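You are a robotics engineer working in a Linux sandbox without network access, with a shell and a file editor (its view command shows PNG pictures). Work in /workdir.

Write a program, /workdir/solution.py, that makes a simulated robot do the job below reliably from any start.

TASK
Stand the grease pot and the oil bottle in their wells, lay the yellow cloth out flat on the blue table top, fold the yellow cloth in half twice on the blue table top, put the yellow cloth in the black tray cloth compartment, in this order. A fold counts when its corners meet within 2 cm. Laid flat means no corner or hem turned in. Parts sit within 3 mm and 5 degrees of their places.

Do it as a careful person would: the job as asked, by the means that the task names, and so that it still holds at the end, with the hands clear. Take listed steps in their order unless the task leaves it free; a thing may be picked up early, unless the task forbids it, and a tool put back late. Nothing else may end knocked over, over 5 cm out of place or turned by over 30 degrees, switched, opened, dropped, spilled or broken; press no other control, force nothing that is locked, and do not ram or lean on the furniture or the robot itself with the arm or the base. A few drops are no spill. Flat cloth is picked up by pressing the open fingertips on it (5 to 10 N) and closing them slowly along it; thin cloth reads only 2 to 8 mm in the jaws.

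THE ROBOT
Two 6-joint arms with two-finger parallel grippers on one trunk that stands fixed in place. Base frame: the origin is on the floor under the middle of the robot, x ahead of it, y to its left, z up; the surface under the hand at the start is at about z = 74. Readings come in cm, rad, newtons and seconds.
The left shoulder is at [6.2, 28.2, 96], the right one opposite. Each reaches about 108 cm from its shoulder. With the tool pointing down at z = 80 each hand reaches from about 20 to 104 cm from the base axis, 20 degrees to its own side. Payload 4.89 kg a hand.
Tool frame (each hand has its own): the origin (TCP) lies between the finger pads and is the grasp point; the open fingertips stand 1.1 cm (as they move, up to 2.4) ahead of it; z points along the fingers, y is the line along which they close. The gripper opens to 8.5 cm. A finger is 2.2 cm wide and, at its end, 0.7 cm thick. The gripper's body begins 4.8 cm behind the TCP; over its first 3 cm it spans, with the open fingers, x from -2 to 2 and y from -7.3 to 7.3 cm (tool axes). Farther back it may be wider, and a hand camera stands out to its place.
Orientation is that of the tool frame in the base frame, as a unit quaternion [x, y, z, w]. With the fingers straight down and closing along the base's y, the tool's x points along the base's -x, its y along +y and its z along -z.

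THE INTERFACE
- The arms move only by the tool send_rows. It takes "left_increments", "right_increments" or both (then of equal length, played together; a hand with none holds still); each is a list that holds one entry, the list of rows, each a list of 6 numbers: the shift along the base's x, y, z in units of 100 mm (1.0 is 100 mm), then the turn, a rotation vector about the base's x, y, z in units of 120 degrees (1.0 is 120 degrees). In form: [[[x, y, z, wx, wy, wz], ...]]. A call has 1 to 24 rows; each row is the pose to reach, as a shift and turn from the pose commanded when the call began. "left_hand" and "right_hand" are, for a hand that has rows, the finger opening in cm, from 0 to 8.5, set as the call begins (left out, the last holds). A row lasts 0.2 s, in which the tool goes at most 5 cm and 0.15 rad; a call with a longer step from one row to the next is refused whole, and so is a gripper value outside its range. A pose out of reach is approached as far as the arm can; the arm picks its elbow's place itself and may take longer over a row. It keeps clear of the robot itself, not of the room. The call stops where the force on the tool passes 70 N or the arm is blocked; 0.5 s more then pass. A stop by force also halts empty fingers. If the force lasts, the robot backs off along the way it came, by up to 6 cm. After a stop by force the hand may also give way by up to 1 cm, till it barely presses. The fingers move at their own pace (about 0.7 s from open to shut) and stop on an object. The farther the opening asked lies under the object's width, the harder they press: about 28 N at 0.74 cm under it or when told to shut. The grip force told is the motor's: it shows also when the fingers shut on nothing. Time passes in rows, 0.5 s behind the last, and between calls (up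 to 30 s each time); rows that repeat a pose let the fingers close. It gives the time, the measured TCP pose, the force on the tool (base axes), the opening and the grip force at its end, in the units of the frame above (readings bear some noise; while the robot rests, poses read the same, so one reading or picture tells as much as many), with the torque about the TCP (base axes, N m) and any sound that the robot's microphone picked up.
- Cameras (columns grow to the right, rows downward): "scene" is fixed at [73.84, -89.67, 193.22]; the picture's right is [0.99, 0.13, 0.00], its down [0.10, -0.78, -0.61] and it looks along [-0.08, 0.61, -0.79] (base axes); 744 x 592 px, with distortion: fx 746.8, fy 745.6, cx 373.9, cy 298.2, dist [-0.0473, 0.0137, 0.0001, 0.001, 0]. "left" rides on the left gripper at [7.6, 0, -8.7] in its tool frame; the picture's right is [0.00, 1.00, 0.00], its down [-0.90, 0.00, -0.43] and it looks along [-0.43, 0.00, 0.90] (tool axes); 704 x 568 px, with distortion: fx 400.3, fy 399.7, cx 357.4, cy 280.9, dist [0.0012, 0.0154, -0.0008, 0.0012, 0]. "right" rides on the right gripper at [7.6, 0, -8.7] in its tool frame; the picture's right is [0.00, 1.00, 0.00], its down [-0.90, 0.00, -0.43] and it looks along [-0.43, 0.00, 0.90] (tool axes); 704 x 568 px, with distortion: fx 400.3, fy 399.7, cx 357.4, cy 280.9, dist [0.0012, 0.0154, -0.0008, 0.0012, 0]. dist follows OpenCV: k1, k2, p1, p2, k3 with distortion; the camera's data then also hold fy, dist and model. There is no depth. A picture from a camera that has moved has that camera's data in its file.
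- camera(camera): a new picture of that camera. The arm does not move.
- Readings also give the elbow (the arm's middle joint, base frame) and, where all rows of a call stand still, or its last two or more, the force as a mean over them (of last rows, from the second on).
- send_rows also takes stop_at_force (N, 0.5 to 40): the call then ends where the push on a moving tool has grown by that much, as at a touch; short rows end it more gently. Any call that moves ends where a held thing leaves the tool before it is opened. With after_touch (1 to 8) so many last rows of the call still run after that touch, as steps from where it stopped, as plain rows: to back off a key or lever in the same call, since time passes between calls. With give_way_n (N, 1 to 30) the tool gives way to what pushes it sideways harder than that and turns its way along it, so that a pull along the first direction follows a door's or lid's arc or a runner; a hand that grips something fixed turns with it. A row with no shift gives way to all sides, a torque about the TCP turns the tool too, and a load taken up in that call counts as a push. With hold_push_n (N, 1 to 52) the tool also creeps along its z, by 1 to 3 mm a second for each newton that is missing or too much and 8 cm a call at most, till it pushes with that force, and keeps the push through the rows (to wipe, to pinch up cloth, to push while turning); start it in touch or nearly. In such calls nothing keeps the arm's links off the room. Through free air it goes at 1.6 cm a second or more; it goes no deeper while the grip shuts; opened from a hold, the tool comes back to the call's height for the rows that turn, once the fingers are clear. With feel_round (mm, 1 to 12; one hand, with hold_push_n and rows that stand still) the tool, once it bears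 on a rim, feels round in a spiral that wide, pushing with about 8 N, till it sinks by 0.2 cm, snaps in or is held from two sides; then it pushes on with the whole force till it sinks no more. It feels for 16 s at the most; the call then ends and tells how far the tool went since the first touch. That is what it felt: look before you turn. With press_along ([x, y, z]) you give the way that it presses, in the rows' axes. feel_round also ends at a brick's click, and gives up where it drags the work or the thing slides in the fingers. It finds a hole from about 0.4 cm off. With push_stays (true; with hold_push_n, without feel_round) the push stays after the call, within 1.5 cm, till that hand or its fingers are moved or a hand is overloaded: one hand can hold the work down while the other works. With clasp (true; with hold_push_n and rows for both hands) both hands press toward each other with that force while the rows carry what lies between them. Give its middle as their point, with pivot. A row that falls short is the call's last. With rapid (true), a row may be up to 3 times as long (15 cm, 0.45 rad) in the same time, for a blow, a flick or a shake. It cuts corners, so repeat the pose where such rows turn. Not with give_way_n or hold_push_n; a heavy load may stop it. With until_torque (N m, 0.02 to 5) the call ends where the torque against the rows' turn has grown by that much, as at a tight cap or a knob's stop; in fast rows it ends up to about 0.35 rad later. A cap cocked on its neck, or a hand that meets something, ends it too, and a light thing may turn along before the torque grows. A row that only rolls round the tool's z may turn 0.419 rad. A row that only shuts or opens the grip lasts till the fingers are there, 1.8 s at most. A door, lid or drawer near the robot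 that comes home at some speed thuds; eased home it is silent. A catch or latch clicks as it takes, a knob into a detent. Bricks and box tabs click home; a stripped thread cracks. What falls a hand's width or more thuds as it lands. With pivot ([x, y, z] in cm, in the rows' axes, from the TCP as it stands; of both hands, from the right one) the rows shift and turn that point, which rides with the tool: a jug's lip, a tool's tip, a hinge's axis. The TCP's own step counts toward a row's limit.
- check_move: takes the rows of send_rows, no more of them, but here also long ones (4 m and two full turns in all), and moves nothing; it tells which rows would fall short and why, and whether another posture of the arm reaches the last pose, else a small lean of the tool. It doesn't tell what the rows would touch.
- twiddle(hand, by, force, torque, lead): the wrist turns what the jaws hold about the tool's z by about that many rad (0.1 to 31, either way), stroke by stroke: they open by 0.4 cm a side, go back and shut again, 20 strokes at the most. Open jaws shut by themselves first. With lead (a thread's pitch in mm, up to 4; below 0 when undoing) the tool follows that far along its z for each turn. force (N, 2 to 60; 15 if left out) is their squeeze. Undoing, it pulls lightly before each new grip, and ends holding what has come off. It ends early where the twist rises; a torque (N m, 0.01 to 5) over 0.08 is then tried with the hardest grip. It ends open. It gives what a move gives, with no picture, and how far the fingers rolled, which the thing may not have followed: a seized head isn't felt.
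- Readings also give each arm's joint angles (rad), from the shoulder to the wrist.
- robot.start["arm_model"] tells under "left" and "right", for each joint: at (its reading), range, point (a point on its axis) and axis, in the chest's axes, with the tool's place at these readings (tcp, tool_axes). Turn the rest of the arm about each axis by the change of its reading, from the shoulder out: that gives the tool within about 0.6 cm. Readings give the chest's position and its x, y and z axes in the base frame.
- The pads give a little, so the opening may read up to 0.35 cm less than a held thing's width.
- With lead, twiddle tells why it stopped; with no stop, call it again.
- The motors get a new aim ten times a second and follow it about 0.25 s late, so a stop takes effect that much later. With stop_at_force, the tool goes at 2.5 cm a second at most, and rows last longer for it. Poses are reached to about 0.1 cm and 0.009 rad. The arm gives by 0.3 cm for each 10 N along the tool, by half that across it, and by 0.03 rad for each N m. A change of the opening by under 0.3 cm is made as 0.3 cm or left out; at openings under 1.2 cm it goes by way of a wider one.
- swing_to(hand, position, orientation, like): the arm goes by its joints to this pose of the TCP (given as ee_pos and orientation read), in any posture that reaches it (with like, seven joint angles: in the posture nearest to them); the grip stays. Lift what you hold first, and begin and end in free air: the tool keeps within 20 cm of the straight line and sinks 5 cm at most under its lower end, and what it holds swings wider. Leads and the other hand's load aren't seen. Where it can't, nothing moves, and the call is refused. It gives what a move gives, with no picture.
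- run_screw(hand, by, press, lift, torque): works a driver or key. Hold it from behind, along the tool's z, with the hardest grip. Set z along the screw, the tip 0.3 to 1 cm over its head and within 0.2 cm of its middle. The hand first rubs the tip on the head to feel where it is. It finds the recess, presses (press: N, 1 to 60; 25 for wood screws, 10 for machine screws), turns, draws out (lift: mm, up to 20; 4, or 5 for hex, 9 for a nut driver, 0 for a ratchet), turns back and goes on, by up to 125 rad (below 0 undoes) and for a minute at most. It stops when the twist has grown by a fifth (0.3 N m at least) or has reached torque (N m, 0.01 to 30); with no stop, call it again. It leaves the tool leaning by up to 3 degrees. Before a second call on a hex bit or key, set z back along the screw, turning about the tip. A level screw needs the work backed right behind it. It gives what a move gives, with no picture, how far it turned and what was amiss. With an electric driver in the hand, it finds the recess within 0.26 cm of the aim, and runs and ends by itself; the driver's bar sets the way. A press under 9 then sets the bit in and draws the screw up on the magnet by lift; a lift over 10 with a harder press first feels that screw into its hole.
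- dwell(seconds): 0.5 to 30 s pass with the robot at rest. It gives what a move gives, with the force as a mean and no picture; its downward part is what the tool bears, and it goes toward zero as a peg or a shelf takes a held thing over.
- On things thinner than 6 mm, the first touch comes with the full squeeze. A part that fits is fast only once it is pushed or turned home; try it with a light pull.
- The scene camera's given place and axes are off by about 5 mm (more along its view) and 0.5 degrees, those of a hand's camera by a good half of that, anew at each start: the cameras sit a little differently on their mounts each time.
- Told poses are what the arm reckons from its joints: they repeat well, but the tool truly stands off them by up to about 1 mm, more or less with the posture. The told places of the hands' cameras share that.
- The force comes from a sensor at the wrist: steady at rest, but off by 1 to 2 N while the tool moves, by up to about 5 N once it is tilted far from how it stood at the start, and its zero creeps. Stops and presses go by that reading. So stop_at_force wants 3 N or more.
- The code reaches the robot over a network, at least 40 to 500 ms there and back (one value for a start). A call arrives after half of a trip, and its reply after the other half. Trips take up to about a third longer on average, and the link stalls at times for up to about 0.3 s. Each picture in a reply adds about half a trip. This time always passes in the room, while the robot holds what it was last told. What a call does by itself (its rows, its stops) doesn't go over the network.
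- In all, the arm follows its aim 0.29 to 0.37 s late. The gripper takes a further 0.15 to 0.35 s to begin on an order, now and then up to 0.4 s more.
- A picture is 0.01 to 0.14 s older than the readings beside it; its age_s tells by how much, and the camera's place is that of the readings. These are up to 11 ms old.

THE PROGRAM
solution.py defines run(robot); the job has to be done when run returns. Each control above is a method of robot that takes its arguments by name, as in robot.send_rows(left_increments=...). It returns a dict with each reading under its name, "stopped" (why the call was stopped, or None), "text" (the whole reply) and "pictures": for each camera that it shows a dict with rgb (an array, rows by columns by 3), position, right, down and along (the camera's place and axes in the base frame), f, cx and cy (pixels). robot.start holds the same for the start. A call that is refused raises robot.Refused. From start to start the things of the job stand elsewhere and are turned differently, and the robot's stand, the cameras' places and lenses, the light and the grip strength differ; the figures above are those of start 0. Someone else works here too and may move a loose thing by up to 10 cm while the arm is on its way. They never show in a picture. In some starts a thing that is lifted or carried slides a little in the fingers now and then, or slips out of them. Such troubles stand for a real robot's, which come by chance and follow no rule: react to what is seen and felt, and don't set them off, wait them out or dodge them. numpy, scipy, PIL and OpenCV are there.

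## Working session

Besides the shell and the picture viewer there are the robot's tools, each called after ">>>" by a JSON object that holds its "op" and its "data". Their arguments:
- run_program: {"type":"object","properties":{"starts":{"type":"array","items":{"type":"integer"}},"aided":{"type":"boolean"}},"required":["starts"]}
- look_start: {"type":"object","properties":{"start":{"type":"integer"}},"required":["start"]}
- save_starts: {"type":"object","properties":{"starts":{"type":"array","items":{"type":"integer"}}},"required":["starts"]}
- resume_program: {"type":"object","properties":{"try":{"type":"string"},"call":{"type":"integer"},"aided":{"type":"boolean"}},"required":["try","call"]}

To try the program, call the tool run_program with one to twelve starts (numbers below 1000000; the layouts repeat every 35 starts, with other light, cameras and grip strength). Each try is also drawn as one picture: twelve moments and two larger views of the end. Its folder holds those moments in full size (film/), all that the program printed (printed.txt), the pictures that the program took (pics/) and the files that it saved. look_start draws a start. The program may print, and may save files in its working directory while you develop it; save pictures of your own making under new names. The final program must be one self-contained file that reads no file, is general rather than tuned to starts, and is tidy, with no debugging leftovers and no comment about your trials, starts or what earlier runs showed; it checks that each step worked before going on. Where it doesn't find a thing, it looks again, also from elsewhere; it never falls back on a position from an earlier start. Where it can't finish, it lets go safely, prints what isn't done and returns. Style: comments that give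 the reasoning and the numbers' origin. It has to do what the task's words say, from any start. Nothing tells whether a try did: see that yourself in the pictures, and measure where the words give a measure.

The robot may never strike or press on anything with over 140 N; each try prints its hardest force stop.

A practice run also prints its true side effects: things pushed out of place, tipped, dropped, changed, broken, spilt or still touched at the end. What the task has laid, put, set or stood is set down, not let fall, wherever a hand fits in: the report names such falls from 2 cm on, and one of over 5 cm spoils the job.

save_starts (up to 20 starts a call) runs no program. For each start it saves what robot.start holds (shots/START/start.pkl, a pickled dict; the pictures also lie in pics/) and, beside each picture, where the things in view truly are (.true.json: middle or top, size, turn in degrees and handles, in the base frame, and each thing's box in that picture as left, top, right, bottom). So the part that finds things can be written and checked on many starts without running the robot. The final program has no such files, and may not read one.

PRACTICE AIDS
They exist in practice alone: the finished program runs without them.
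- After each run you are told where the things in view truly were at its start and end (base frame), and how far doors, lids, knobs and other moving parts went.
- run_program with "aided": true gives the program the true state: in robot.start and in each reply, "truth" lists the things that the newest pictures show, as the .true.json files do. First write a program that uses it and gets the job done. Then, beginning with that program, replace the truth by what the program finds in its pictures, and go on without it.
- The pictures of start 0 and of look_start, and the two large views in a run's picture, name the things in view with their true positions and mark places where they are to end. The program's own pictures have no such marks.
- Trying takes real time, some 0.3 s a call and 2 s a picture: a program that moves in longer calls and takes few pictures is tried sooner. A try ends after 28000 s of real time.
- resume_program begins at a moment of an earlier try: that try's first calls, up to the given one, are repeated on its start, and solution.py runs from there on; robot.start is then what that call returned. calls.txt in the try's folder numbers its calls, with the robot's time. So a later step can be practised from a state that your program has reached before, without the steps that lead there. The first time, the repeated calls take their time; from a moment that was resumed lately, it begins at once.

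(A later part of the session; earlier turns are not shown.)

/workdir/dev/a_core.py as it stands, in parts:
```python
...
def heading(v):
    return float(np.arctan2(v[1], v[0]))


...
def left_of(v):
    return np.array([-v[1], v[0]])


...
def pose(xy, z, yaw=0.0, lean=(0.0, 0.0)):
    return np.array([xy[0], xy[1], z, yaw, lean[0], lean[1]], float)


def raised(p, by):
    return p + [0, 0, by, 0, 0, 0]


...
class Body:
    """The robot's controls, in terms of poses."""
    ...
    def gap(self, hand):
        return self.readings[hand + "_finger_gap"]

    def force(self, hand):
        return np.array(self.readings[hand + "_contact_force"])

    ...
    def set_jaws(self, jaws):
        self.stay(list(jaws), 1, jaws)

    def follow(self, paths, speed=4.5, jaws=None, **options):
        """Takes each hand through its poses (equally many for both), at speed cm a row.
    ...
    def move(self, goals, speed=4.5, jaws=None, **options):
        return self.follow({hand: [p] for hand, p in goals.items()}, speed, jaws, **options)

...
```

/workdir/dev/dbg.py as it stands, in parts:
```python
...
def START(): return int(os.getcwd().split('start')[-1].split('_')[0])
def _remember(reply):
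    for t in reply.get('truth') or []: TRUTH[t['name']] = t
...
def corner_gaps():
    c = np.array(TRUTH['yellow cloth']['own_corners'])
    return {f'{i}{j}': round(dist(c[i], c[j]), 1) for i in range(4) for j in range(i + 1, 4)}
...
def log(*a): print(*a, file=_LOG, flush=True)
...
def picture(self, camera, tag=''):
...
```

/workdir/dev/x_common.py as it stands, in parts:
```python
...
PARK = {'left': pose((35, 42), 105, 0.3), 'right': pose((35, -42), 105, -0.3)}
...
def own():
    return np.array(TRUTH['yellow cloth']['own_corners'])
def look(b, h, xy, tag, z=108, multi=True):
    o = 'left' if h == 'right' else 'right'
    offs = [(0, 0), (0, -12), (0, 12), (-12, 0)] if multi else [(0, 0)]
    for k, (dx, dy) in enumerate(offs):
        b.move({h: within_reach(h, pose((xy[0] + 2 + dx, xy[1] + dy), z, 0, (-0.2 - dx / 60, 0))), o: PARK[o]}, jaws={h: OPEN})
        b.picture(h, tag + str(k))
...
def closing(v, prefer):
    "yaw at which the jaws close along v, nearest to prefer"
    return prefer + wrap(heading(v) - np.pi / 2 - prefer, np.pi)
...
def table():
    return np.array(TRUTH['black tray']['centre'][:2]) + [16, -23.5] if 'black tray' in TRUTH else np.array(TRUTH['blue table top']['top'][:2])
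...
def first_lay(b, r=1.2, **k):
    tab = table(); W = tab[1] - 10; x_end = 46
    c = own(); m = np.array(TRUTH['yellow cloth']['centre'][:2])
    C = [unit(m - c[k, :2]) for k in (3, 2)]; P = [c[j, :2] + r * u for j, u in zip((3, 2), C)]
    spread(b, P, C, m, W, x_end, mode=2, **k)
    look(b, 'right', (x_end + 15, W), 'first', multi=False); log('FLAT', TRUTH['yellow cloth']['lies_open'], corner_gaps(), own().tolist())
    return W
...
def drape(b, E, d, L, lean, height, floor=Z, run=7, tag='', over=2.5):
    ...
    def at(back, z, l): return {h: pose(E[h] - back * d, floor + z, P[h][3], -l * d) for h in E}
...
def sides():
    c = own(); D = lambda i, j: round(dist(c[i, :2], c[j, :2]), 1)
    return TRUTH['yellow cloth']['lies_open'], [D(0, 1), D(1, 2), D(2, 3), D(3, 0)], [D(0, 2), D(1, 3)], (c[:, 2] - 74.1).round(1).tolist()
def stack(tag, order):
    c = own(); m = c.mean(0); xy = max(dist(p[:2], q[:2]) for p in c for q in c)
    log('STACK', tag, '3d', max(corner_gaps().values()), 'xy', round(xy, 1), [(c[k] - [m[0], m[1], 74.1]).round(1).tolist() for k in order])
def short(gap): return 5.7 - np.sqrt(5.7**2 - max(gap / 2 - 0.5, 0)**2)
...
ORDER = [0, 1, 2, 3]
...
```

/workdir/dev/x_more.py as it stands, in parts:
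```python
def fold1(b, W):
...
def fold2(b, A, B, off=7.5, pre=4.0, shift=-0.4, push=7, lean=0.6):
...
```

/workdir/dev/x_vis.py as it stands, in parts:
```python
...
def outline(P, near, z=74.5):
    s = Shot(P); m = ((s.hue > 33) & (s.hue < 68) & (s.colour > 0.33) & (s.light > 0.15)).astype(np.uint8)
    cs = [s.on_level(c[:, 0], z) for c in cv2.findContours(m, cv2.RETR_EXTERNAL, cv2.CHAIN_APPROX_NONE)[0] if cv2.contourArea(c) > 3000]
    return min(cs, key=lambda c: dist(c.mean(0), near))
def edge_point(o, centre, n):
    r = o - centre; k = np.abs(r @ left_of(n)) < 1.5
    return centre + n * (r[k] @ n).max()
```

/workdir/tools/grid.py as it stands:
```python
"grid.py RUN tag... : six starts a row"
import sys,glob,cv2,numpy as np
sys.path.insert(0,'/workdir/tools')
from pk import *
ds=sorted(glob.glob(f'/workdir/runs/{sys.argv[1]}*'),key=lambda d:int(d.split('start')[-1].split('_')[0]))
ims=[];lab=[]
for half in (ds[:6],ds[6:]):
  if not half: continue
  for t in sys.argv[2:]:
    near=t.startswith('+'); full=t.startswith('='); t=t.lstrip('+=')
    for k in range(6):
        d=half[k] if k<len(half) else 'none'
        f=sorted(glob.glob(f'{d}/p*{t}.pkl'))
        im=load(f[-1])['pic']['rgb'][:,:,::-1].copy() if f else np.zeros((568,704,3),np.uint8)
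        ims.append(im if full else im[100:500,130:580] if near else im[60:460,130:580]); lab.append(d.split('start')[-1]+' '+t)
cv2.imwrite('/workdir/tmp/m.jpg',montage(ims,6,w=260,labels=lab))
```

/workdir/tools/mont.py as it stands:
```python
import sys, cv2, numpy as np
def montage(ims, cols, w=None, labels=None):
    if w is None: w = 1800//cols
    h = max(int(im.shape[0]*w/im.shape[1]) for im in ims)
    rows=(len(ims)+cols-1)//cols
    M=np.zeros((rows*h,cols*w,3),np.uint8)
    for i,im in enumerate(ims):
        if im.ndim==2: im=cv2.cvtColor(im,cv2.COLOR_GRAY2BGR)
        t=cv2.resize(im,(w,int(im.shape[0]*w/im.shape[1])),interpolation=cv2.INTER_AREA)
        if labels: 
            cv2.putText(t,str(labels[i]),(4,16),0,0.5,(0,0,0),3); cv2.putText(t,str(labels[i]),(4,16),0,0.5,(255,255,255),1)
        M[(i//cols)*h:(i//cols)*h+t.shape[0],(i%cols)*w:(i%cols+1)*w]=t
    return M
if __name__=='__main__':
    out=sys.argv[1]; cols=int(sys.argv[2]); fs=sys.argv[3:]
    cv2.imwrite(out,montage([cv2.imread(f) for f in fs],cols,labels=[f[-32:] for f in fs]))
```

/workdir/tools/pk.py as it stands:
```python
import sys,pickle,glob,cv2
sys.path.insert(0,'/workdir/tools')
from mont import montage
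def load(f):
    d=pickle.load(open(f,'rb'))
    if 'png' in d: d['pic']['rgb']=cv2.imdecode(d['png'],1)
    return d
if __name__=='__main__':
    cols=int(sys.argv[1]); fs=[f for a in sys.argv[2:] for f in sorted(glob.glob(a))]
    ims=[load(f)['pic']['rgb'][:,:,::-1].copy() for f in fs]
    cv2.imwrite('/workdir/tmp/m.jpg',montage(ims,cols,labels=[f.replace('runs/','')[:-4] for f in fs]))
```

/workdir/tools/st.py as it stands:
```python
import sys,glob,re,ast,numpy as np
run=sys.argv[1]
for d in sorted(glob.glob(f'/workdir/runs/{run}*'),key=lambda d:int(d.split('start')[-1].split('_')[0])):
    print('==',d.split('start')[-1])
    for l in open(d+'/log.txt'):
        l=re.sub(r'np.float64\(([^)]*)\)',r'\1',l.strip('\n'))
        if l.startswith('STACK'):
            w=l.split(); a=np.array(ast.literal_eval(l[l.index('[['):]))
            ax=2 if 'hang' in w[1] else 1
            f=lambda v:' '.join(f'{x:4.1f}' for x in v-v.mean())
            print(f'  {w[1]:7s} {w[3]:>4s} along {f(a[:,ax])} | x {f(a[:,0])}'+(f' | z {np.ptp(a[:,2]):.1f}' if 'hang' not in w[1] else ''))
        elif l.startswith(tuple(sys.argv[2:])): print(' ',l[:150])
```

```bash
cd /workdir && python3 tools/st.py 018 PULLED TOP SCOOPED EXC Trace | grep -v hang | sed 's/  */ /g' | cut -c1-90; python3 tools/grid.py 018 packet0 +tucked end0
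```

```text
== 8
 PULLED IN 7.5 [-5.4, -5.1, 4.5, 5.0] 0.65
 fold2 1.7 along 0.6 -0.1 -1.1 0.5 | x -0.1 0.7 -0.3 -0.4 | z 0.3
 TOP 76.1
 SCOOPED 0.31 19.7
 tuck 1.4 along 0.3 0.0 -0.9 0.5 | x -0.4 0.7 -0.0 -0.2 | z 0.4
 SCOOPED 0.29 43.0
 end 21.7 along -0.3 0.4 0.0 -0.2 | x -10.5 -10.0 11.1 9.5 | z 3.4
 TOP 79.7
 endpat 21.7 along -0.3 0.4 0.0 -0.2 | x -10.5 -10.0 11.1 9.5 | z 3.4
== 43
 PULLED IN 5.5 [-5.7, -5.3, 5.0, 5.3] 1.04
 fold2 2.6 along 1.0 0.3 -1.4 0.0 | x -0.8 0.2 0.2 0.3 | z 0.5
 TOP 76.1
 SCOOPED 0.48 2.9
 tuck 2.4 along 0.8 0.1 -1.1 0.1 | x -1.0 -0.0 0.6 0.5 | z 0.5
 SCOOPED 0.44 6.0
 end 13.3 along 4.5 -1.6 -1.1 -1.8 | x -8.9 2.8 3.2 2.8 | z 0.9
 TOP 81.7
 endpat 13.5 along 4.5 -1.5 -1.1 -1.9 | x -8.9 2.8 3.2 3.0 | z 0.9
== 78
 PULLED IN 7.5 [-5.4, -5.0, 4.5, 5.0] 0.65
 fold2 1.7 along 0.6 0.0 -1.1 0.5 | x -0.3 0.7 -0.4 0.1 | z 0.4
 TOP 76.5
 SCOOPED 0.29 4.6
 tuck 1.6 along 0.6 0.2 -1.0 0.1 | x -0.2 0.8 -0.2 -0.2 | z 0.3
 SCOOPED 0.24 9.4
 end 17.8 along -0.8 -0.9 1.1 0.7 | x -5.7 -5.0 -1.4 11.9 | z 2.5
 TOP 78.5
 endpat 17.8 along -0.9 -0.9 1.2 0.6 | x -5.7 -5.0 -1.4 11.9 | z 2.4
== 113
 PULLED IN 5.5 [-5.8, -5.6, 5.4, 5.5] 1.11
 fold2 1.9 along 0.9 0.2 -1.0 -0.0 | x -0.2 0.4 -0.2 0.0 | z 0.4
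 TOP 76.2
 SCOOPED 0.22 9.4
 tuck 2.2 along 1.2 0.4 -1.0 -0.5 | x 0.1 0.8 -0.3 -0.5 | z 0.2
 SCOOPED 0.18 23.0
 end 20.9 along -3.0 -4.2 7.5 -0.3 | x -10.5 -5.7 6.1 10.1 | z 2.6
 TOP 79.3
 endpat 20.8 along -3.1 -4.1 7.6 -0.3 | x -10.3 -6.0 6.1 10.2 | z 2.6
== 148
 PULLED IN 7.5 [-5.5, -5.1, 4.5, 5.1] 0.65
 fold2 1.7 along 0.6 -0.0 -1.1 0.6 | x -0.2 0.4 -0.3 0.0 | z 0.6
 TOP 76.1
 SCOOPED 0.2 23.8
 tuck 1.6 along 0.6 0.0 -1.0 0.3 | x -0.1 0.5 -0.2 -0.2 | z 0.3
 SCOOPED 0.28 10.2
 end 19.4 along 0.6 0.8 -0.3 -1.2 | x -9.7 -9.0 9.8 8.8 | z 1.0
 TOP 79.6
 endpat 19.4 along 0.6 0.8 -0.3 -1.2 | x -9.6 -9.0 9.8 8.9 | z 1.0
== 183
 PULLED IN 5.5 [-5.9, -5.6, 5.4, 5.4] 1.11
 fold2 1.4 along 0.5 -0.1 -0.8 0.5 | x -0.1 0.8 -0.5 -0.2 | z 0.3
 TOP 76.4
 SCOOPED 0.19 32.1
 tuck 1.1 along 0.6 -0.0 -0.5 -0.0 | x -0.0 0.6 -0.2 -0.3 | z 0.2
 SCOOPED 0.51 3.5
 end 19.3 along -0.2 0.1 0.2 -0.0 | x -9.8 -8.8 9.2 9.3 | z 2.9
 TOP 78.9
 endpat 19.3 along -0.2 0.1 0.2 -0.0 | x -9.8 -8.9 9.2 9.4 | z 2.9
== 218
 PULLED IN 7.5 [-5.2, -4.9, 4.4, 4.9] 0.99
 fold2 2.1 along 0.8 -0.1 -1.3 0.7 | x -0.4 0.1 -0.1 0.5 | z 0.5
 TOP 76.6
 SCOOPED 0.61 5.3
 tuck 1.9 along 0.8 0.2 -1.0 0.1 | x -0.4 0.5 0.2 -0.3 | z 0.5
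 SCOOPED 0.48 11.1
 end 2.8 along 0.6 0.5 -0.3 -0.7 | x -1.4 0.2 1.2 0.1 | z 0.4
 TOP 77.8
 endpat 2.9 along 0.8 0.6 -0.3 -1.0 | x -1.5 0.1 1.2 0.1 | z 0.3
== 253
 PULLED IN 5.5 [-5.9, -5.7, 5.1, 5.6] 1.05
 fold2 1.8 along 0.6 -0.1 -1.1 0.6 | x -0.4 0.3 -0.2 0.2 | z 0.5
 TOP 76.5
 SCOOPED 0.35 34.2
 tuck 1.9 along 0.9 0.1 -1.0 0.0 | x -0.2 0.6 -0.1 -0.3 | z 0.5
 SCOOPED 0.45 8.0
 end 13.4 along 5.2 -1.1 -1.9 -2.1 | x -8.0 2.4 3.4 2.1 | z 0.4
 TOP 81.3
 endpat 13.4 along 5.2 -1.1 -1.9 -2.2 | x -8.0 2.4 3.4 2.2 | z 0.4
== 288
 PULLED IN 7.5 [-5.6, -5.2, 4.5, 5.0] 0.72
 fold2 1.7 along 0.6 0.0 -1.1 0.5 | x -0.1 0.5 -0.3 -0.0 | z 0.5
 TOP 76.2
 SCOOPED 0.2 21.0
 tuck 2.0 along 0.9 0.3 -1.0 -0.1 | x 0.3 0.8 -0.3 -0.7 | z 0.1
 SCOOPED 0.36 3.6
 end 20.7 along -3.2 -3.9 6.0 1.0 | x -9.0 -6.0 4.0 11.1 | z 4.4
 TOP 79.9
 endpat 20.7 along -3.2 -3.9 6.0 1.0 | x -9.1 -5.9 3.9 11.0 | z 4.4
== 323
 PULLED IN 5.5 [-5.8, -5.4, 5.1, 5.5] 1.0
 fold2 2.8 along 1.1 0.2 -1.4 0.0 | x -0.9 -0.1 0.3 0.6 | z 0.4
 TOP 76.2
 SCOOPED 0.41 6.8
 tuck 3.3 along 1.4 0.5 -1.9 0.1 | x -0.5 0.2 -0.2 0.7 | z 0.4
 SCOOPED 0.32 11.1
 end 15.7 along 3.3 -0.8 -1.2 -1.2 | x -10.7 2.6 4.3 3.8 | z 1.0
 TOP 82.2
 endpat 15.7 along 3.3 -0.8 -1.3 -1.3 | x -10.7 2.6 4.3 3.8 | z 1.0
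== 358
 PULLED IN 7.5 [-5.1, -4.7, 4.6, 4.9] 1.08
 fold2 1.8 along 0.7 0.1 -1.1 0.4 | x -0.2 0.4 -0.2 0.0 | z 0.5
 TOP 76.2
 SCOOPED 0.28 25.7
 tuck 1.7 along 0.8 -0.2 -0.9 0.1 | x -0.0 0.2 0.1 -0.3 | z 0.2
 SCOOPED 0.48 7.3
 end 14.4 along 4.7 -1.0 -1.9 -1.9 | x -8.8 2.5 4.0 2.2 | z 0.2
 TOP 81.4
 endpat 14.4 along 4.7 -0.9 -1.9 -1.9 | x -8.8 2.6 4.0 2.2 | z 0.2
== 393
 PULLED IN 5.5 [-5.8, -5.3, 5.1, 5.4] 0.72
 fold2 2.4 along 0.9 -0.0 -1.4 0.5 | x -0.5 0.3 0.2 0.1 | z 0.3
 TOP 76.5
 SCOOPED 0.41 8.0
 tuck 1.9 along 0.6 -0.2 -0.2 -0.3 | x -0.9 -0.1 0.9 0.0 | z 0.4
 SCOOPED 0.49 4.6
 end 14.0 along 3.9 -1.3 -1.2 -1.3 | x -9.7 3.3 3.2 3.3 | z 0.2
 TOP 82.0
 endpat 14.0 along 3.9 -1.3 -1.2 -1.3 | x -9.7 3.3 3.2 3.3 | z 0.2
```

View /workdir/tmp/m.jpg

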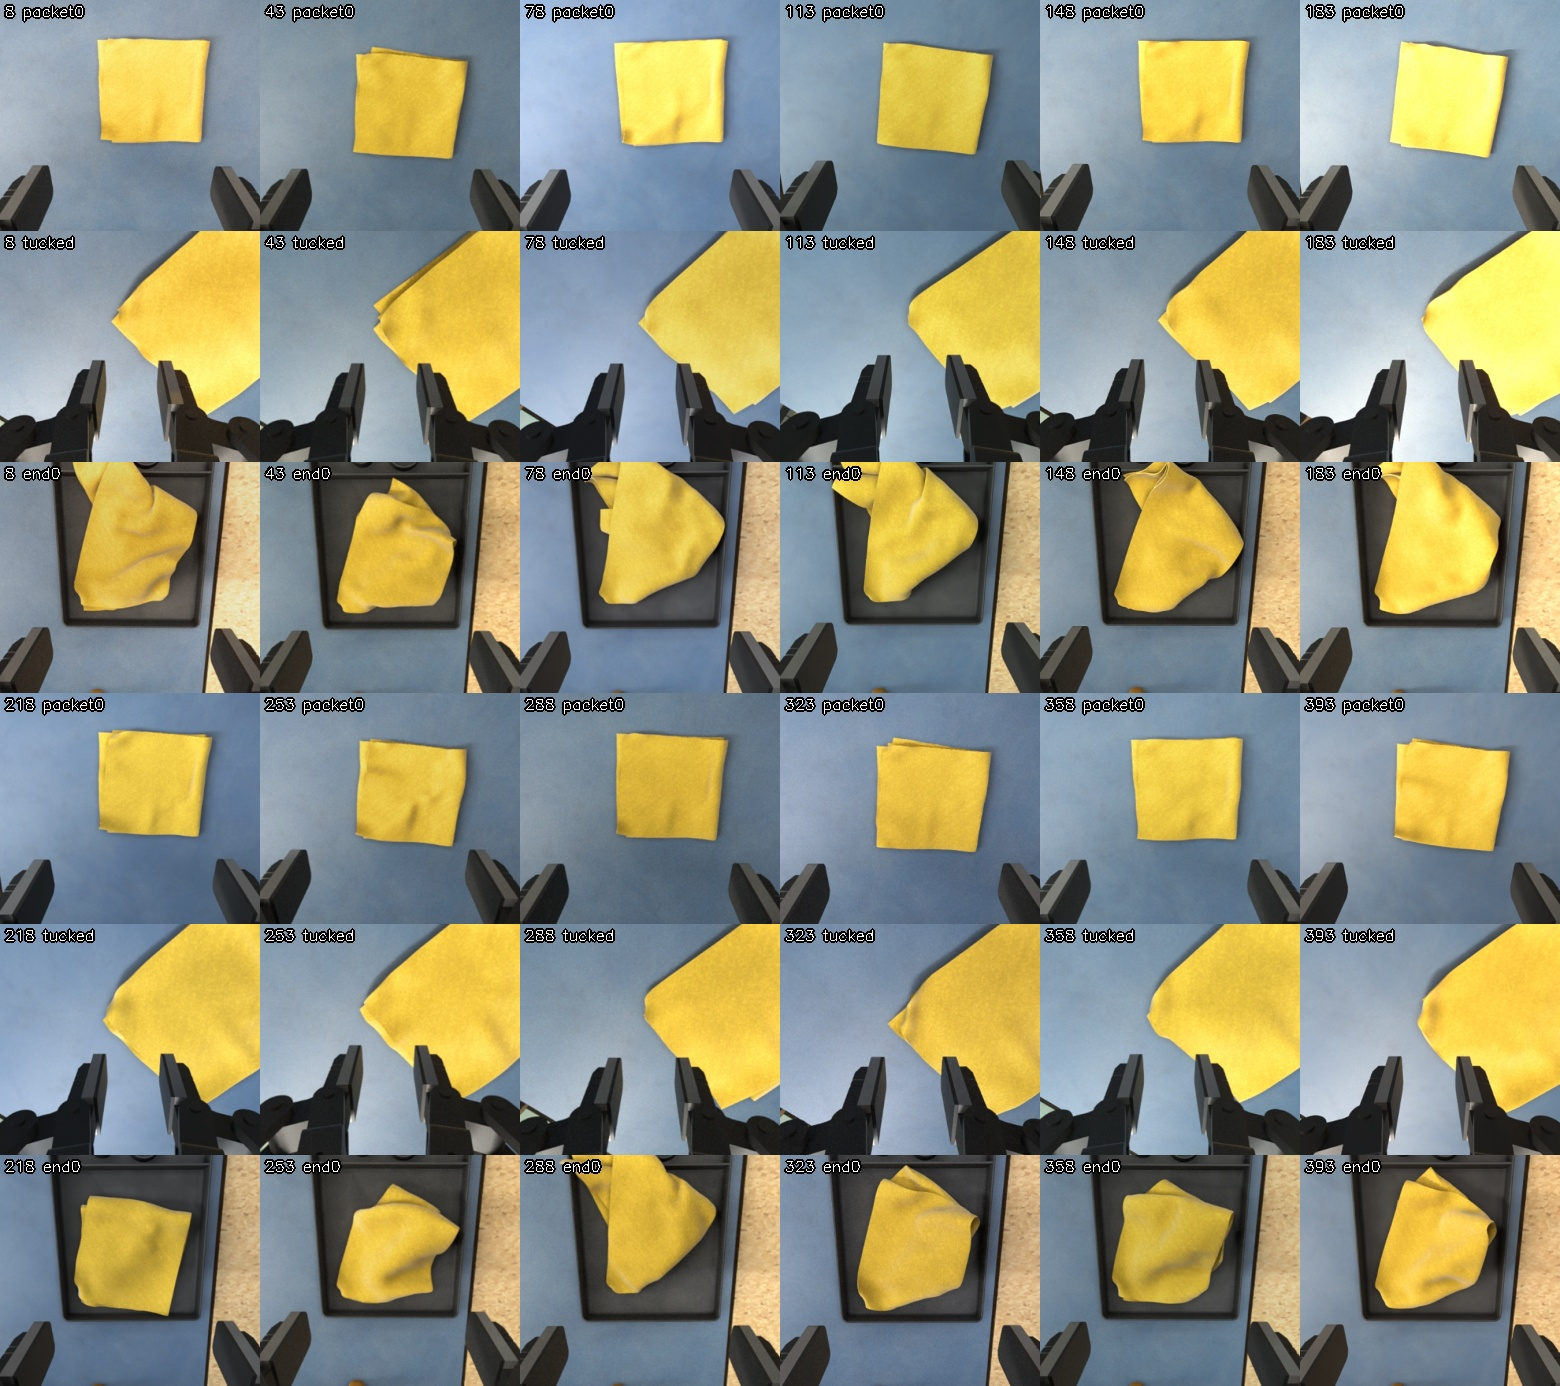

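```bash
cd /workdir && grep -n "PIC\|PULLED" runs/018_start8/log.txt | cut -c1-60 | sed -n 5,12p; sed -n 52,64p runs/018_start8/calls.txt | cut -c1-150; grep "#5[2-9]\|#6[0-2]" runs/018_start8/log.txt | cut -c1-200
cat > dev/r1.py <<'E'
def main(robot):
    b = Body(robot); ORDER[:] = (2, 1, 0, 3)
    o = outline(b.picture('left', 'packet'), (60, -10)); stack('fold2', ORDER)
    mid = (o.min(0) + o.max(0)) / 2; edge = edge_point(o, mid, np.array([0, 1.0])); log('EDGE', edge, mid)
    # side view from the robot's side, along the nose
    b.move({'left': pose(edge + [-13, 0], 84, 0, (0.0, 0))}); 
    b.move({'left': pose(edge + [-13, 0], 76.5, 0, (0.6, 0))}); b.picture('left', 'sideA')
    b.move({'left': pose(edge + [-13, 0], 90, 0)}); b.move({'left': pose(edge + [0, 8], 90, -1.57)})
    b.move({'left': pose(edge + [0, 6], 77, -1.57, (0, -0.6))}); b.picture('left', 'sideB')
E
cat dev/a_core.py dev/dbg.py dev/x_common.py dev/x_vis.py dev/x_more.py dev/r1.py > solution.py
```

```text
22:   #19 PIC right pressed ([[75.1, -29.3, 74.1], [76.0, 1.
26:   #22 PIC right first0 ([[75.1, -29.3, 74.1], [76.0, 1.6
43:   #35 PIC right fold10 ([[52.6, -28.1, 74.1], [52.5, 3.1
64:   #55 PIC left pinched2 ([[53.1, -23.6, 74.1], [52.9, -2
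65:PULLED IN 7.5 [-5.4, -5.1, 4.5, 5.0] 0.65
73:   #63 PIC left packet0 ([[52.6, -19.6, 74.1], [53.6, -18
86:   #72 PIC left tucking ([[54.4, -18.1, 75.3], [54.3, -17
89:   #75 PIC left tucked ([[53.0, -19.3, 74.3], [53.7, -18.
52 100.9 s send_rows
53 103.0 s send_rows
54 108.7 s send_rows
55 108.9 s camera
56 111.5 s send_rows
57 113.6 s send_rows
58 114.9 s send_rows
59 118.6 s send_rows
60 120.0 s send_rows
61 121.9 s send_rows
62 123.6 s send_rows
63 123.7 s camera
64 125.9 s send_rows
   #52 [  240] t=100.9 n=2 {'left': np.float64(2.8)} {'hold_push_n': 7} l [60.09, -12.51, 74.12, 0.01, 0.0, 0.0] F[0.7, 0.2, 6.6] g2.76/2.4 
   #53 [  247] t=103.0 n=2 {'left': np.float64(1.5)} {'hold_push_n': 7} l [60.08, -12.42, 74.19, 0.01, 0.01, 0.0] F[0.7, 1.2, 7.6] g1.51/3.9 
   #54 [  267] t=108.7 n=1 {'left': 0}  l [60.01, -12.52, 74.21, 0.01, 0.0, 0.0] F[0.8, -0.1, 6.7] g0.65/9.0 
   #55 PIC left pinched2 ([[53.1, -23.6, 74.1], [52.9, -2.0, 74.1], [52.8, -1.8, 74.6], [53.4, -22.0, 74.3]], 0.33, 78.7)
   #56 [  281] t=111.5 n=9   l [59.97, -12.45, 86.09, 0.01, -0.0, 0.0] F[1.2, -0.8, -0.4] g0.65/8.4 
   #57 [  289] t=113.6 n=7   l [60.1, -25.45, 86.48, 0.01, 0.0, -0.01] F[-0.1, -0.1, -1.6] g0.65/8.5 
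   #58 [  292] t=114.9 n=3   l [60.09, -25.44, 86.5, 0.01, 0.0, -0.01] F[0.3, 0.1, -1.0] g0.65/8.5 
   #59 [  314] t=118.6 n=15   l [60.02, -8.47, 75.62, 0.01, 0.0, -0.6] F[0.0, 0.3, -1.6] g0.6/8.1 
   #60 [  317] t=120.0 n=1 {'left': 1.8}  l [60.04, -8.47, 75.62, 0.01, 0.01, -0.6] F[-0.1, 0.0, -2.0] g1.85/0.1 
   #61 [  321] t=121.9 n=6   l [59.9, -3.29, 83.54, 0.0, -0.01, -0.6] F[-0.7, -0.6, -1.8] g1.8/0.1 
   #62 [  323] t=123.6 n=5 {'left': 8.5}  l [62.03, -14.44, 98.07, 0.01, -0.19, -0.0] F[0.5, -0.1, -0.9] g8.52/0.1 | r [34.97, -42.0, 105.07, -0.3, 0.0, -0.0] F[-0.1, -0.3, -0.4] g8.52/0.1 
```

>>> {"op": "resume_program", "data": {"try": "018_start8", "call": 62, "aided": true}}

```text
start 8: the program ran to its end; ended at 135 s after 8 calls; force stops 0; side effects: none; picture: runs/019_start8/film.png
truly, at the start (base frame, cm): grease pot middle [80.8, 28.7, 76.7], turned -154.0 degrees; oil bottle middle [78.1, 16.1, 78.2], turned 113.0 degrees; yellow cloth middle [65.0, -6.3, 76.1], its own corners [[70.3, -15.7, 75.8], [66.1, -4.8, 74.1], [67.4, 5.9, 74.5], [52.6, -9.9, 74.1]], 25% lying open; blue table top top [64.8, -1.3, 74.0], turned 90.0 degrees; black tray cloth compartment top [52.0, 22.2, 74.4], turned 90.0 degrees; brown carton right bottom flap middle [38.3, 75.0, 74.5], turned to -0.0 degrees (shut 90.0, open 0.0); brown carton back bottom flap middle [37.9, 78.0, 75.1], turned to 0.0 degrees (shut 90.0, open 0.0); red tape gun middle [50.2, 54.4, 76.9], turned 10.0 degrees; brown carton back wall middle [46.8, 78.0, 75.1], turned to 178.0 degrees (shut 90.0, open 0.0); brown carton back top flap middle [55.7, 78.0, 75.1], turned to 0.0 degrees (shut 90.0, open 0.0); order label middle [69.3, 72.0, 81.5], turned -90.0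 degrees; brown carton front bottom flap middle [37.9, 94.0, 74.2], turned to 0.0 degrees (shut 90.0, open 0.0); brown carton left bottom flap middle [38.3, 97.0, 74.8], turned to 0.0 degrees (shut 90.0, open 0.0); copper choke middle [66.5, -48.5, 75.8], turned -90.0 degrees; copper choke middle [59.5, -48.5, 75.8], turned -90.0 degrees; thumb nut middle [74.0, -48.5, 76.3], turned -90.0 degrees
truly, at the end (base frame, cm): grease pot middle [80.8, 28.7, 76.7], turned -154.0 degrees; oil bottle middle [78.1, 16.1, 78.2], turned 113.0 degrees; yellow cloth middle [60.2, -11.1, 74.4], its own corners [[52.6, -19.6, 74.1], [53.6, -18.6, 74.2], [52.8, -17.9, 74.1], [52.5, -18.0, 74.4]], 26% lying open; blue table top top [64.8, -1.3, 74.0], turned 90.0 degrees; black tray cloth compartment top [52.0, 22.2, 74.4], turned 90.0 degrees; black tray middle [48.8, 22.2, 75.5], turned -90.0 degrees; copper choke middle [59.5, -48.5, 75.8], turned -90.0 degrees; brush clip middle [59.5, -54.7, 75.5], turned -90.0 degrees; motor bearing middle [59.5, -61.0, 75.3], turned -90.0 degrees
truly, parts that move: brown carton right bottom flap turns from 90 (shut) to 0 (open) degrees: -0 at the start, -0 to -0 on the way, -0 at the end; brown carton back bottom flap turns from 90 (shut) to 0 (open) degrees: 0 at the start, 0 to 0 on the way, 0 at the end; brown carton back wall turns from 90 (shut) to 0 (open) degrees: 178 at the start, 178 to 178 on the way, 178 at the end; brown carton back top flap turns from 90 (shut) to 0 (open) degrees: 0 at the start, 0 to 0 on the way, 0 at the end; brown carton front bottom flap turns from 90 (shut) to 0 (open) degrees: 0 at the start, 0 to 0 on the way, 0 at the end; brown carton left bottom flap turns from 90 (shut) to 0 (open) degrees: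 0 at the start, 0 to 0 on the way, 0 at the end
```

```bash
cd /workdir && d=$(ls -d runs/019*); cut -c1-200 $d/log.txt | head -20; python3 tools/pk.py 2 "$d/p*side*.pkl"
```

```text
   #1 PIC left packet ([[52.6, -19.6, 74.1], [53.6, -18.6, 74.2], [52.8, -17.9, 74.1], [52.5, -18.0, 74.4]], 0.26, 76.1)
STACK fold2 3d 1.7 xy 1.7 [[-0.1, 0.6, 0.0], [0.7, -0.1, 0.1], [-0.3, -1.1, 0.0], [-0.4, 0.5, 0.3]]
EDGE [60.43910715 -3.19739208] [ 60.43910715 -11.22628813]
   #2 [  261] t=125.7 n=6   l [47.52, -3.21, 84.04, -0.0, -0.0, 0.0] F[0.4, -0.5, 0.0] g8.52/0.0 
   #3 [  262] t=127.4 n=5   l [47.45, -3.22, 76.48, -0.0, 0.6, 0.0] F[0.4, -1.6, -0.7] g8.52/0.1 
   #4 PIC left sideA ([[52.6, -19.6, 74.1], [53.6, -18.6, 74.2], [52.8, -17.9, 74.1], [52.5, -18.0, 74.4]], 0.26, 76.1)
   #5 [  264] t=129.4 n=5   l [47.39, -3.21, 90.01, 0.0, 0.0, 0.0] F[-0.1, -0.3, -0.3] g8.52/0.1 
   #6 [  266] t=132.8 n=13   l [60.49, 4.84, 89.89, -1.57, 0.0, -0.01] F[-0.1, -0.6, -0.7] g8.52/0.0 
   #7 [  267] t=134.6 n=5   l [60.4, 2.81, 77.07, -1.57, -0.0, -0.59] F[0.8, 0.3, -1.2] g8.52/0.0 
   #8 PIC left sideB ([[52.6, -19.6, 74.1], [53.6, -18.6, 74.2], [52.8, -17.9, 74.1], [52.5, -18.0, 74.4]], 0.26, 76.1)
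```

View /workdir/tmp/m.jpg

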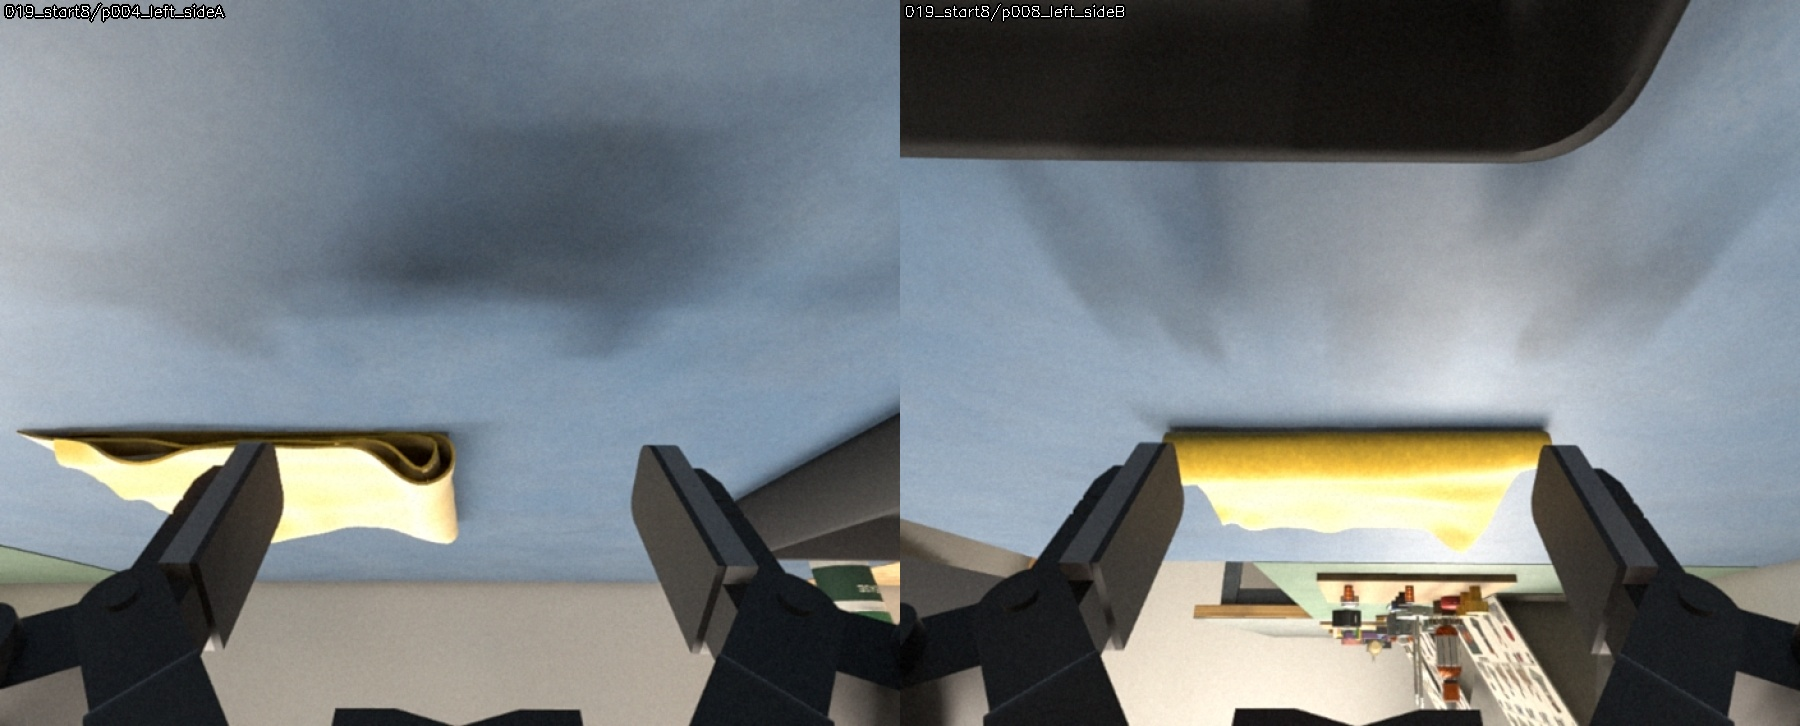

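```bash
cd /workdir && cat >> dev/x_more.py <<'E'
def touch(b, h, p, force=4, above=2.0):
    b.move({h: raised(p, above)}); b.move({h: raised(p, -1)}, speed=0.5, stop_at_force=force)
def wedge(b, edge, d, lean=0.85, gap=3.0, depth=4.0, pin_at=6.5, pin_gap=5.0, pics=True, lift=0.0):
    "edge: middle of the nose's end, d: outwards"
    P = pose(edge - pin_at * d, Z - short(pin_gap), closing(left_of(d), heading(d)), 0.3 * d)
    def G(inside, z):  # lower finger's outer tip edge
        r = gap / 2 + 0.7; s = short(gap)
        return pose(edge - (inside + r * np.cos(lean) + s * np.sin(lean)) * d, z + r * np.sin(lean) - s * np.cos(lean), closing(d, 0), -lean * d)
    b.move({'right': raised(P, 12), 'left': G(-3, Z + 8)}, jaws={'right': pin_gap, 'left': gap})
    touch(b, 'right', P, 5, 3.0)
    touch(b, 'left', G(-1.5, Z), 3, 1.0); z = b.at('left')[2] - G(-1.5, 0)[2]; log('WEDGE z', round(z, 2), b.force('left'), b.force('right'))
    z += 0.15
    b.move({'left': G(-1.5, z)}); b.follow({'left': [G(depth / 2, z), G(depth, z + lift)]}, speed=0.5)
    if pics: b.picture('right', 'wedged'); b.picture('left', 'wedgedL'); stack('wedged', ORDER)
    b.move({'left': G(depth, z + lift) + [*(d * gap / 2 * np.cos(lean) * 0), 0, 0, 0, 0]}, jaws={'left': 1.5}); b.set_jaws({'left': 0}); log('WEDGED', b.gap('left'), b.readings['left_grasp_force'])
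    if pics: b.picture('right', 'regrip')
    b.move({'right': raised(b.at('right'), 8)}); b.move({'right': PARK['right']})
def to_tray(b, d, depth, lean=0.7, height=1.5):
    comp = table() + [-12.8, 23.5]; L = 15.7 - depth; p = b.at('left')
    b.follow({'left': [pose(p[:2] - 1.5 * d, p[2] + 4, p[3], p[4:]), pose(p[:2] - 6 * d, Z + L, p[3], 0.3 * p[4:]), pose(p[:2] - 6 * d, Z + L + 5, p[3])]}, speed=1.5)
    drape(b, {'left': comp + (L - 7.8 + 0.5) * d}, d, L, lean, height, floor=Z + 0.4, run=3, over=5, tag='3')
    b.picture('left', 'down'); stack('down', ORDER)
    p = b.at('left'); b.set_jaws({'left': 2.5}); back = np.r_[d * np.sin(lean), np.cos(lean), 0, 0, 0]
    b.follow({'left': [p + [*(1.5 * d), 0.5, 0, 0, 0], p + [*(1.5 * d), 0.5, 0, 0, 0] + 5 * back, raised(p + 7 * back, 5)]}, speed=1)
    look(b, 'left', comp, 'end', z=98, multi=False); stack('end', ORDER); log('TOP', TRUTH['yellow cloth']['top_z'], 'MARGIN', (own()[:, 1].min() - comp[1] + 10.3).round(1))
E
cat > dev/r1.py <<'E'
def main(robot):
    b = Body(robot); ORDER[:] = (2, 1, 0, 3); TRUTH['black tray'] = dict(centre=[48.8, 22.2])
    o = outline(b.picture('left', 'packet'), (60, -10), 75); stack('fold2', ORDER); d = np.array([0, 1.0])
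    mid = (o.min(0) + o.max(0)) / 2; edge = edge_point(o, mid, d); log('EDGE', edge, mid)
    wedge(b, edge, d); to_tray(b, d, 4.0)
E
cat dev/a_core.py dev/dbg.py dev/x_common.py dev/x_vis.py dev/x_more.py dev/r1.py > solution.py; python3 tools/mock.py 8 | tail -3
```

```text
mock ok
```

>>> {"op": "resume_program", "data": {"try": "018_start8", "call": 62, "aided": true}}

```text
start 8: the program ran to its end; ended at 167 s after 26 calls; force stops 0; side effects: none; picture: runs/020_start8/film.png
truly, at the start (base frame, cm): grease pot middle [80.8, 28.7, 76.7], turned -154.0 degrees; oil bottle middle [78.1, 16.1, 78.2], turned 113.0 degrees; yellow cloth middle [65.0, -6.3, 76.1], its own corners [[70.3, -15.7, 75.8], [66.1, -4.8, 74.1], [67.4, 5.9, 74.5], [52.6, -9.9, 74.1]], 25% lying open; blue table top top [64.8, -1.3, 74.0], turned 90.0 degrees; black tray cloth compartment top [52.0, 22.2, 74.4], turned 90.0 degrees; brown carton right bottom flap middle [38.3, 75.0, 74.5], turned to -0.0 degrees (shut 90.0, open 0.0); brown carton back bottom flap middle [37.9, 78.0, 75.1], turned to 0.0 degrees (shut 90.0, open 0.0); red tape gun middle [50.2, 54.4, 76.9], turned 10.0 degrees; brown carton back wall middle [46.8, 78.0, 75.1], turned to 178.0 degrees (shut 90.0, open 0.0); brown carton back top flap middle [55.7, 78.0, 75.1], turned to 0.0 degrees (shut 90.0, open 0.0); order label middle [69.3, 72.0, 81.5], turned -90.0 degrees; brown carton front bottom flap middle [37.9, 94.0, 74.2], turned to 0.0 degrees (shut 90.0, open 0.0); brown carton left bottom flap middle [38.3, 97.0, 74.8], turned to 0.0 degrees (shut 90.0, open 0.0); copper choke middle [66.5, -48.5, 75.8], turned -90.0 degrees; copper choke middle [59.5, -48.5, 75.8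], turned -90.0 degrees; thumb nut middle [74.0, -48.5, 76.3], turned -90.0 degrees
truly, at the end (base frame, cm): grease pot middle [80.8, 28.7, 76.7], turned -154.0 degrees; oil bottle middle [78.1, 16.1, 78.2], turned 113.0 degrees; yellow cloth middle [51.9, 22.7, 75.2], its own corners [[44.1, 14.9, 74.5], [45.1, 15.7, 74.6], [44.9, 16.4, 74.5], [44.2, 16.5, 74.8]], 24% lying open; blue table top top [64.8, -1.3, 74.0], turned 90.0 degrees; black tray cloth compartment top [52.1, 22.3, 74.4], turned 90.0 degrees; black tray middle [48.8, 22.2, 75.5], turned -90.0 degrees; copper choke middle [59.5, -48.5, 75.8], turned -90.0 degrees; red tape gun middle [50.2, 54.4, 76.9], turned 10.0 degrees; brush clip middle [59.5, -54.7, 75.5], turned -90.0 degrees; motor bearing middle [59.5, -61.0, 75.3], turned -90.0 degrees
truly, parts that move: brown carton right bottom flap turns from 90 (shut) to 0 (open) degrees: -0 at the start, -0 to -0 on the way, -0 at the end; brown carton back bottom flap turns from 90 (shut) to 0 (open) degrees: 0 at the start, 0 to 0 on the way, 0 at the end; brown carton back wall turns from 90 (shut) to 0 (open) degrees: 178 at the start, 178 to 178 on the way, 178 at the end; brown carton back top flap turns from 90 (shut) to 0 (open) degrees: 0 at the start, 0 to 0 on the way, 0 at the end; brown carton front bottom flap turns from 90 (shut) to 0 (open) degrees: 0 at the start, 0 to 0 on the way, 0 at the end; brown carton left bottom flap turns from 90 (shut) to 0 (open) degrees: 0 at the start, 0 to 0 on the way, 0 at the end
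```

```bash
cd /workdir && python3 tools/st.py 020 WEDGE TOP; d=$(ls -d runs/020*); grep -i "stop\b\|TEXT" $d/log.txt | cut -c1-200 | head; python3 tools/pk.py 3 "$d/p*wedged*.pkl" "$d/p*regrip.pkl" "$d/p*hang3.pkl" "$d/p*down.pkl" "$d/p*end0.pkl"
```

```text
== 8
  fold2    1.7 along  0.6 -0.1 -1.1  0.5 | x -0.1  0.7 -0.3 -0.4 | z 0.3
  WEDGE z 73.95 [-0.5 -0.1  0.5] [-0.5  0.5  0.6]
  wedged   1.8 along  0.6 -0.1 -1.1  0.6 | x -0.1  0.7 -0.3 -0.4 | z 0.3
  WEDGED 0.48 42.9
  hang3    3.0 along  0.0 -0.4 -0.9  1.3 | x  0.3  0.8 -0.6 -0.7
  down     1.7 along  0.5 -0.2 -1.0  0.6 | x  0.3  0.5 -0.5 -0.4 | z 0.4
  end      1.7 along  0.5 -0.2 -1.0  0.6 | x  0.3  0.5 -0.5 -0.4 | z 0.3
  TOP 77.6 MARGIN 3.0
```

View /workdir/tmp/m.jpg

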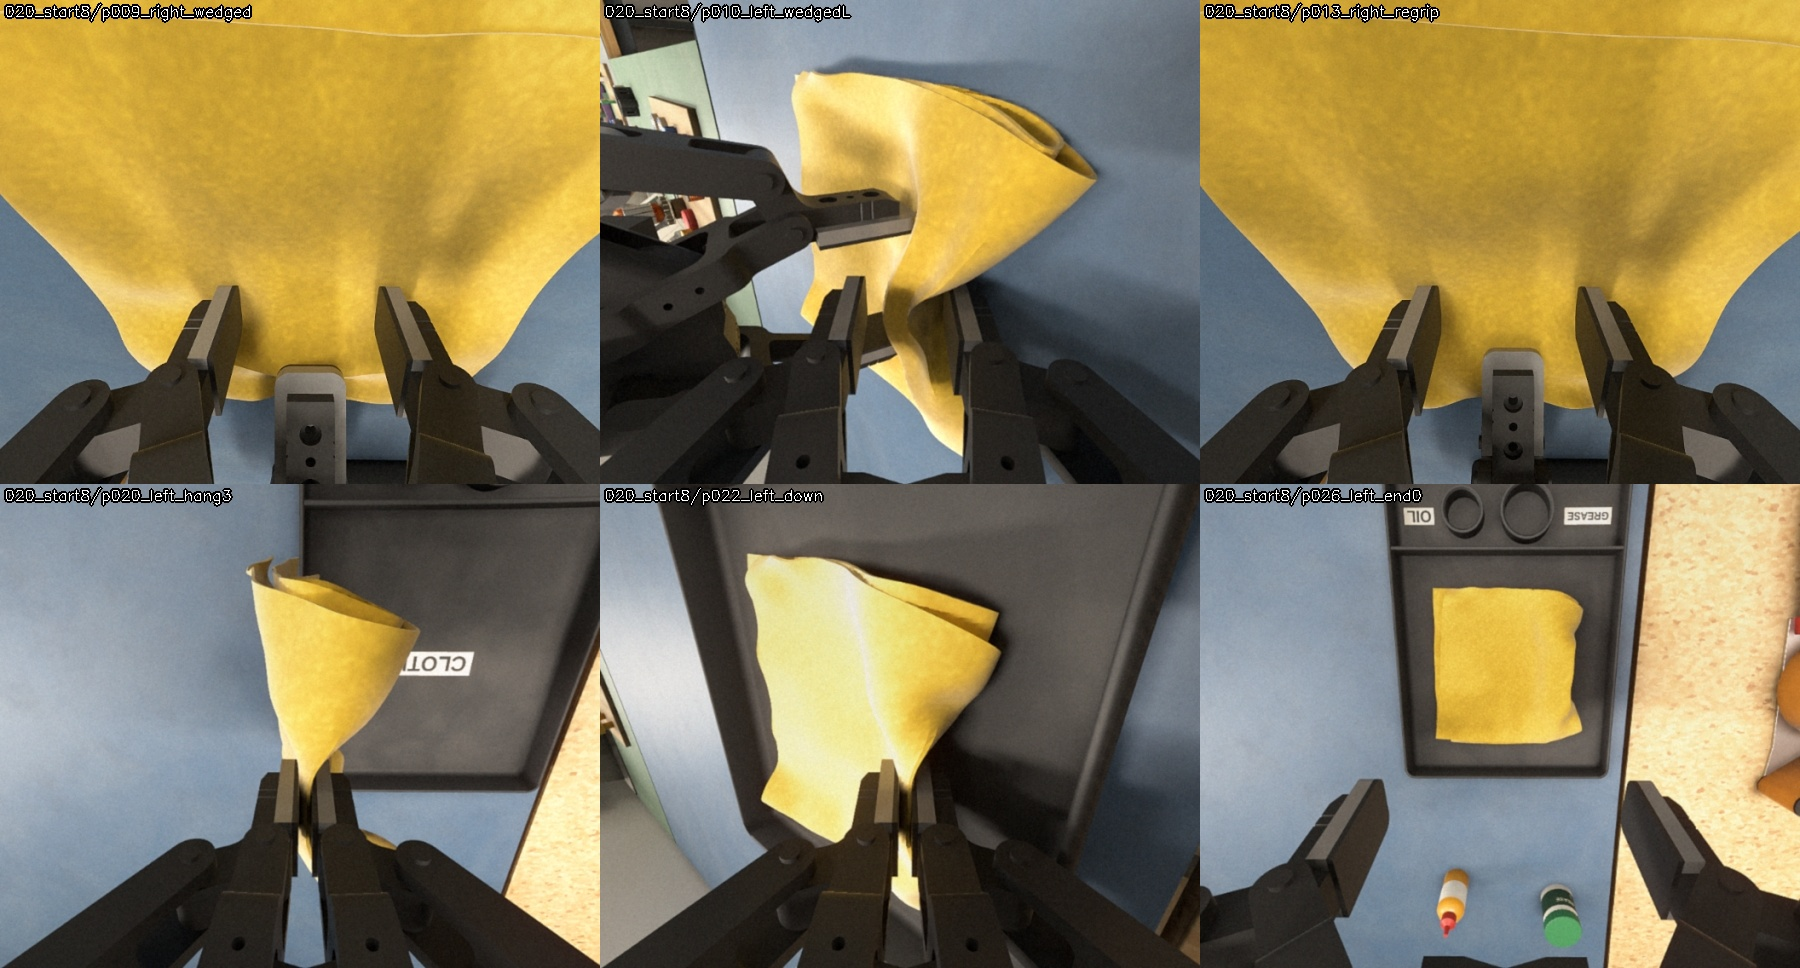

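```bash
cd /workdir && cat > dev/e15.py <<'E'
def main(robot):
    b = Body(robot); _remember(robot.start); v = (START() // 35) % 12; h = 'left'
    W = first_lay(b, r=1.2, lean=0, height=0.6, press=True); log('LAID', sides())
    if TRUTH['yellow cloth']['lies_open'] < 0.9: return
    A, B = fold1(b, W)
    d, f = fold2(b, A, B, off=[7.5, 6.5][v % 2], push=[7, 10, 4.5][v // 2 % 3], shift=-0.55)
    if max(corner_gaps().values()) > 5: return
    o = outline(b.picture('left', 'packet'), (60, -10), 75)
    mid = (o.min(0) + o.max(0)) / 2; edge = edge_point(o, mid, d); depth = [3.4, 4.4][v // 6]
    wedge(b, edge, d, depth=depth, pin_at=depth + 2.5); to_tray(b, d, depth)
E
cat dev/a_core.py dev/dbg.py dev/x_common.py dev/x_vis.py dev/x_more.py dev/e15.py > solution.py; python3 tools/mock.py 8 | tail -3
```

```text
mock ok
```

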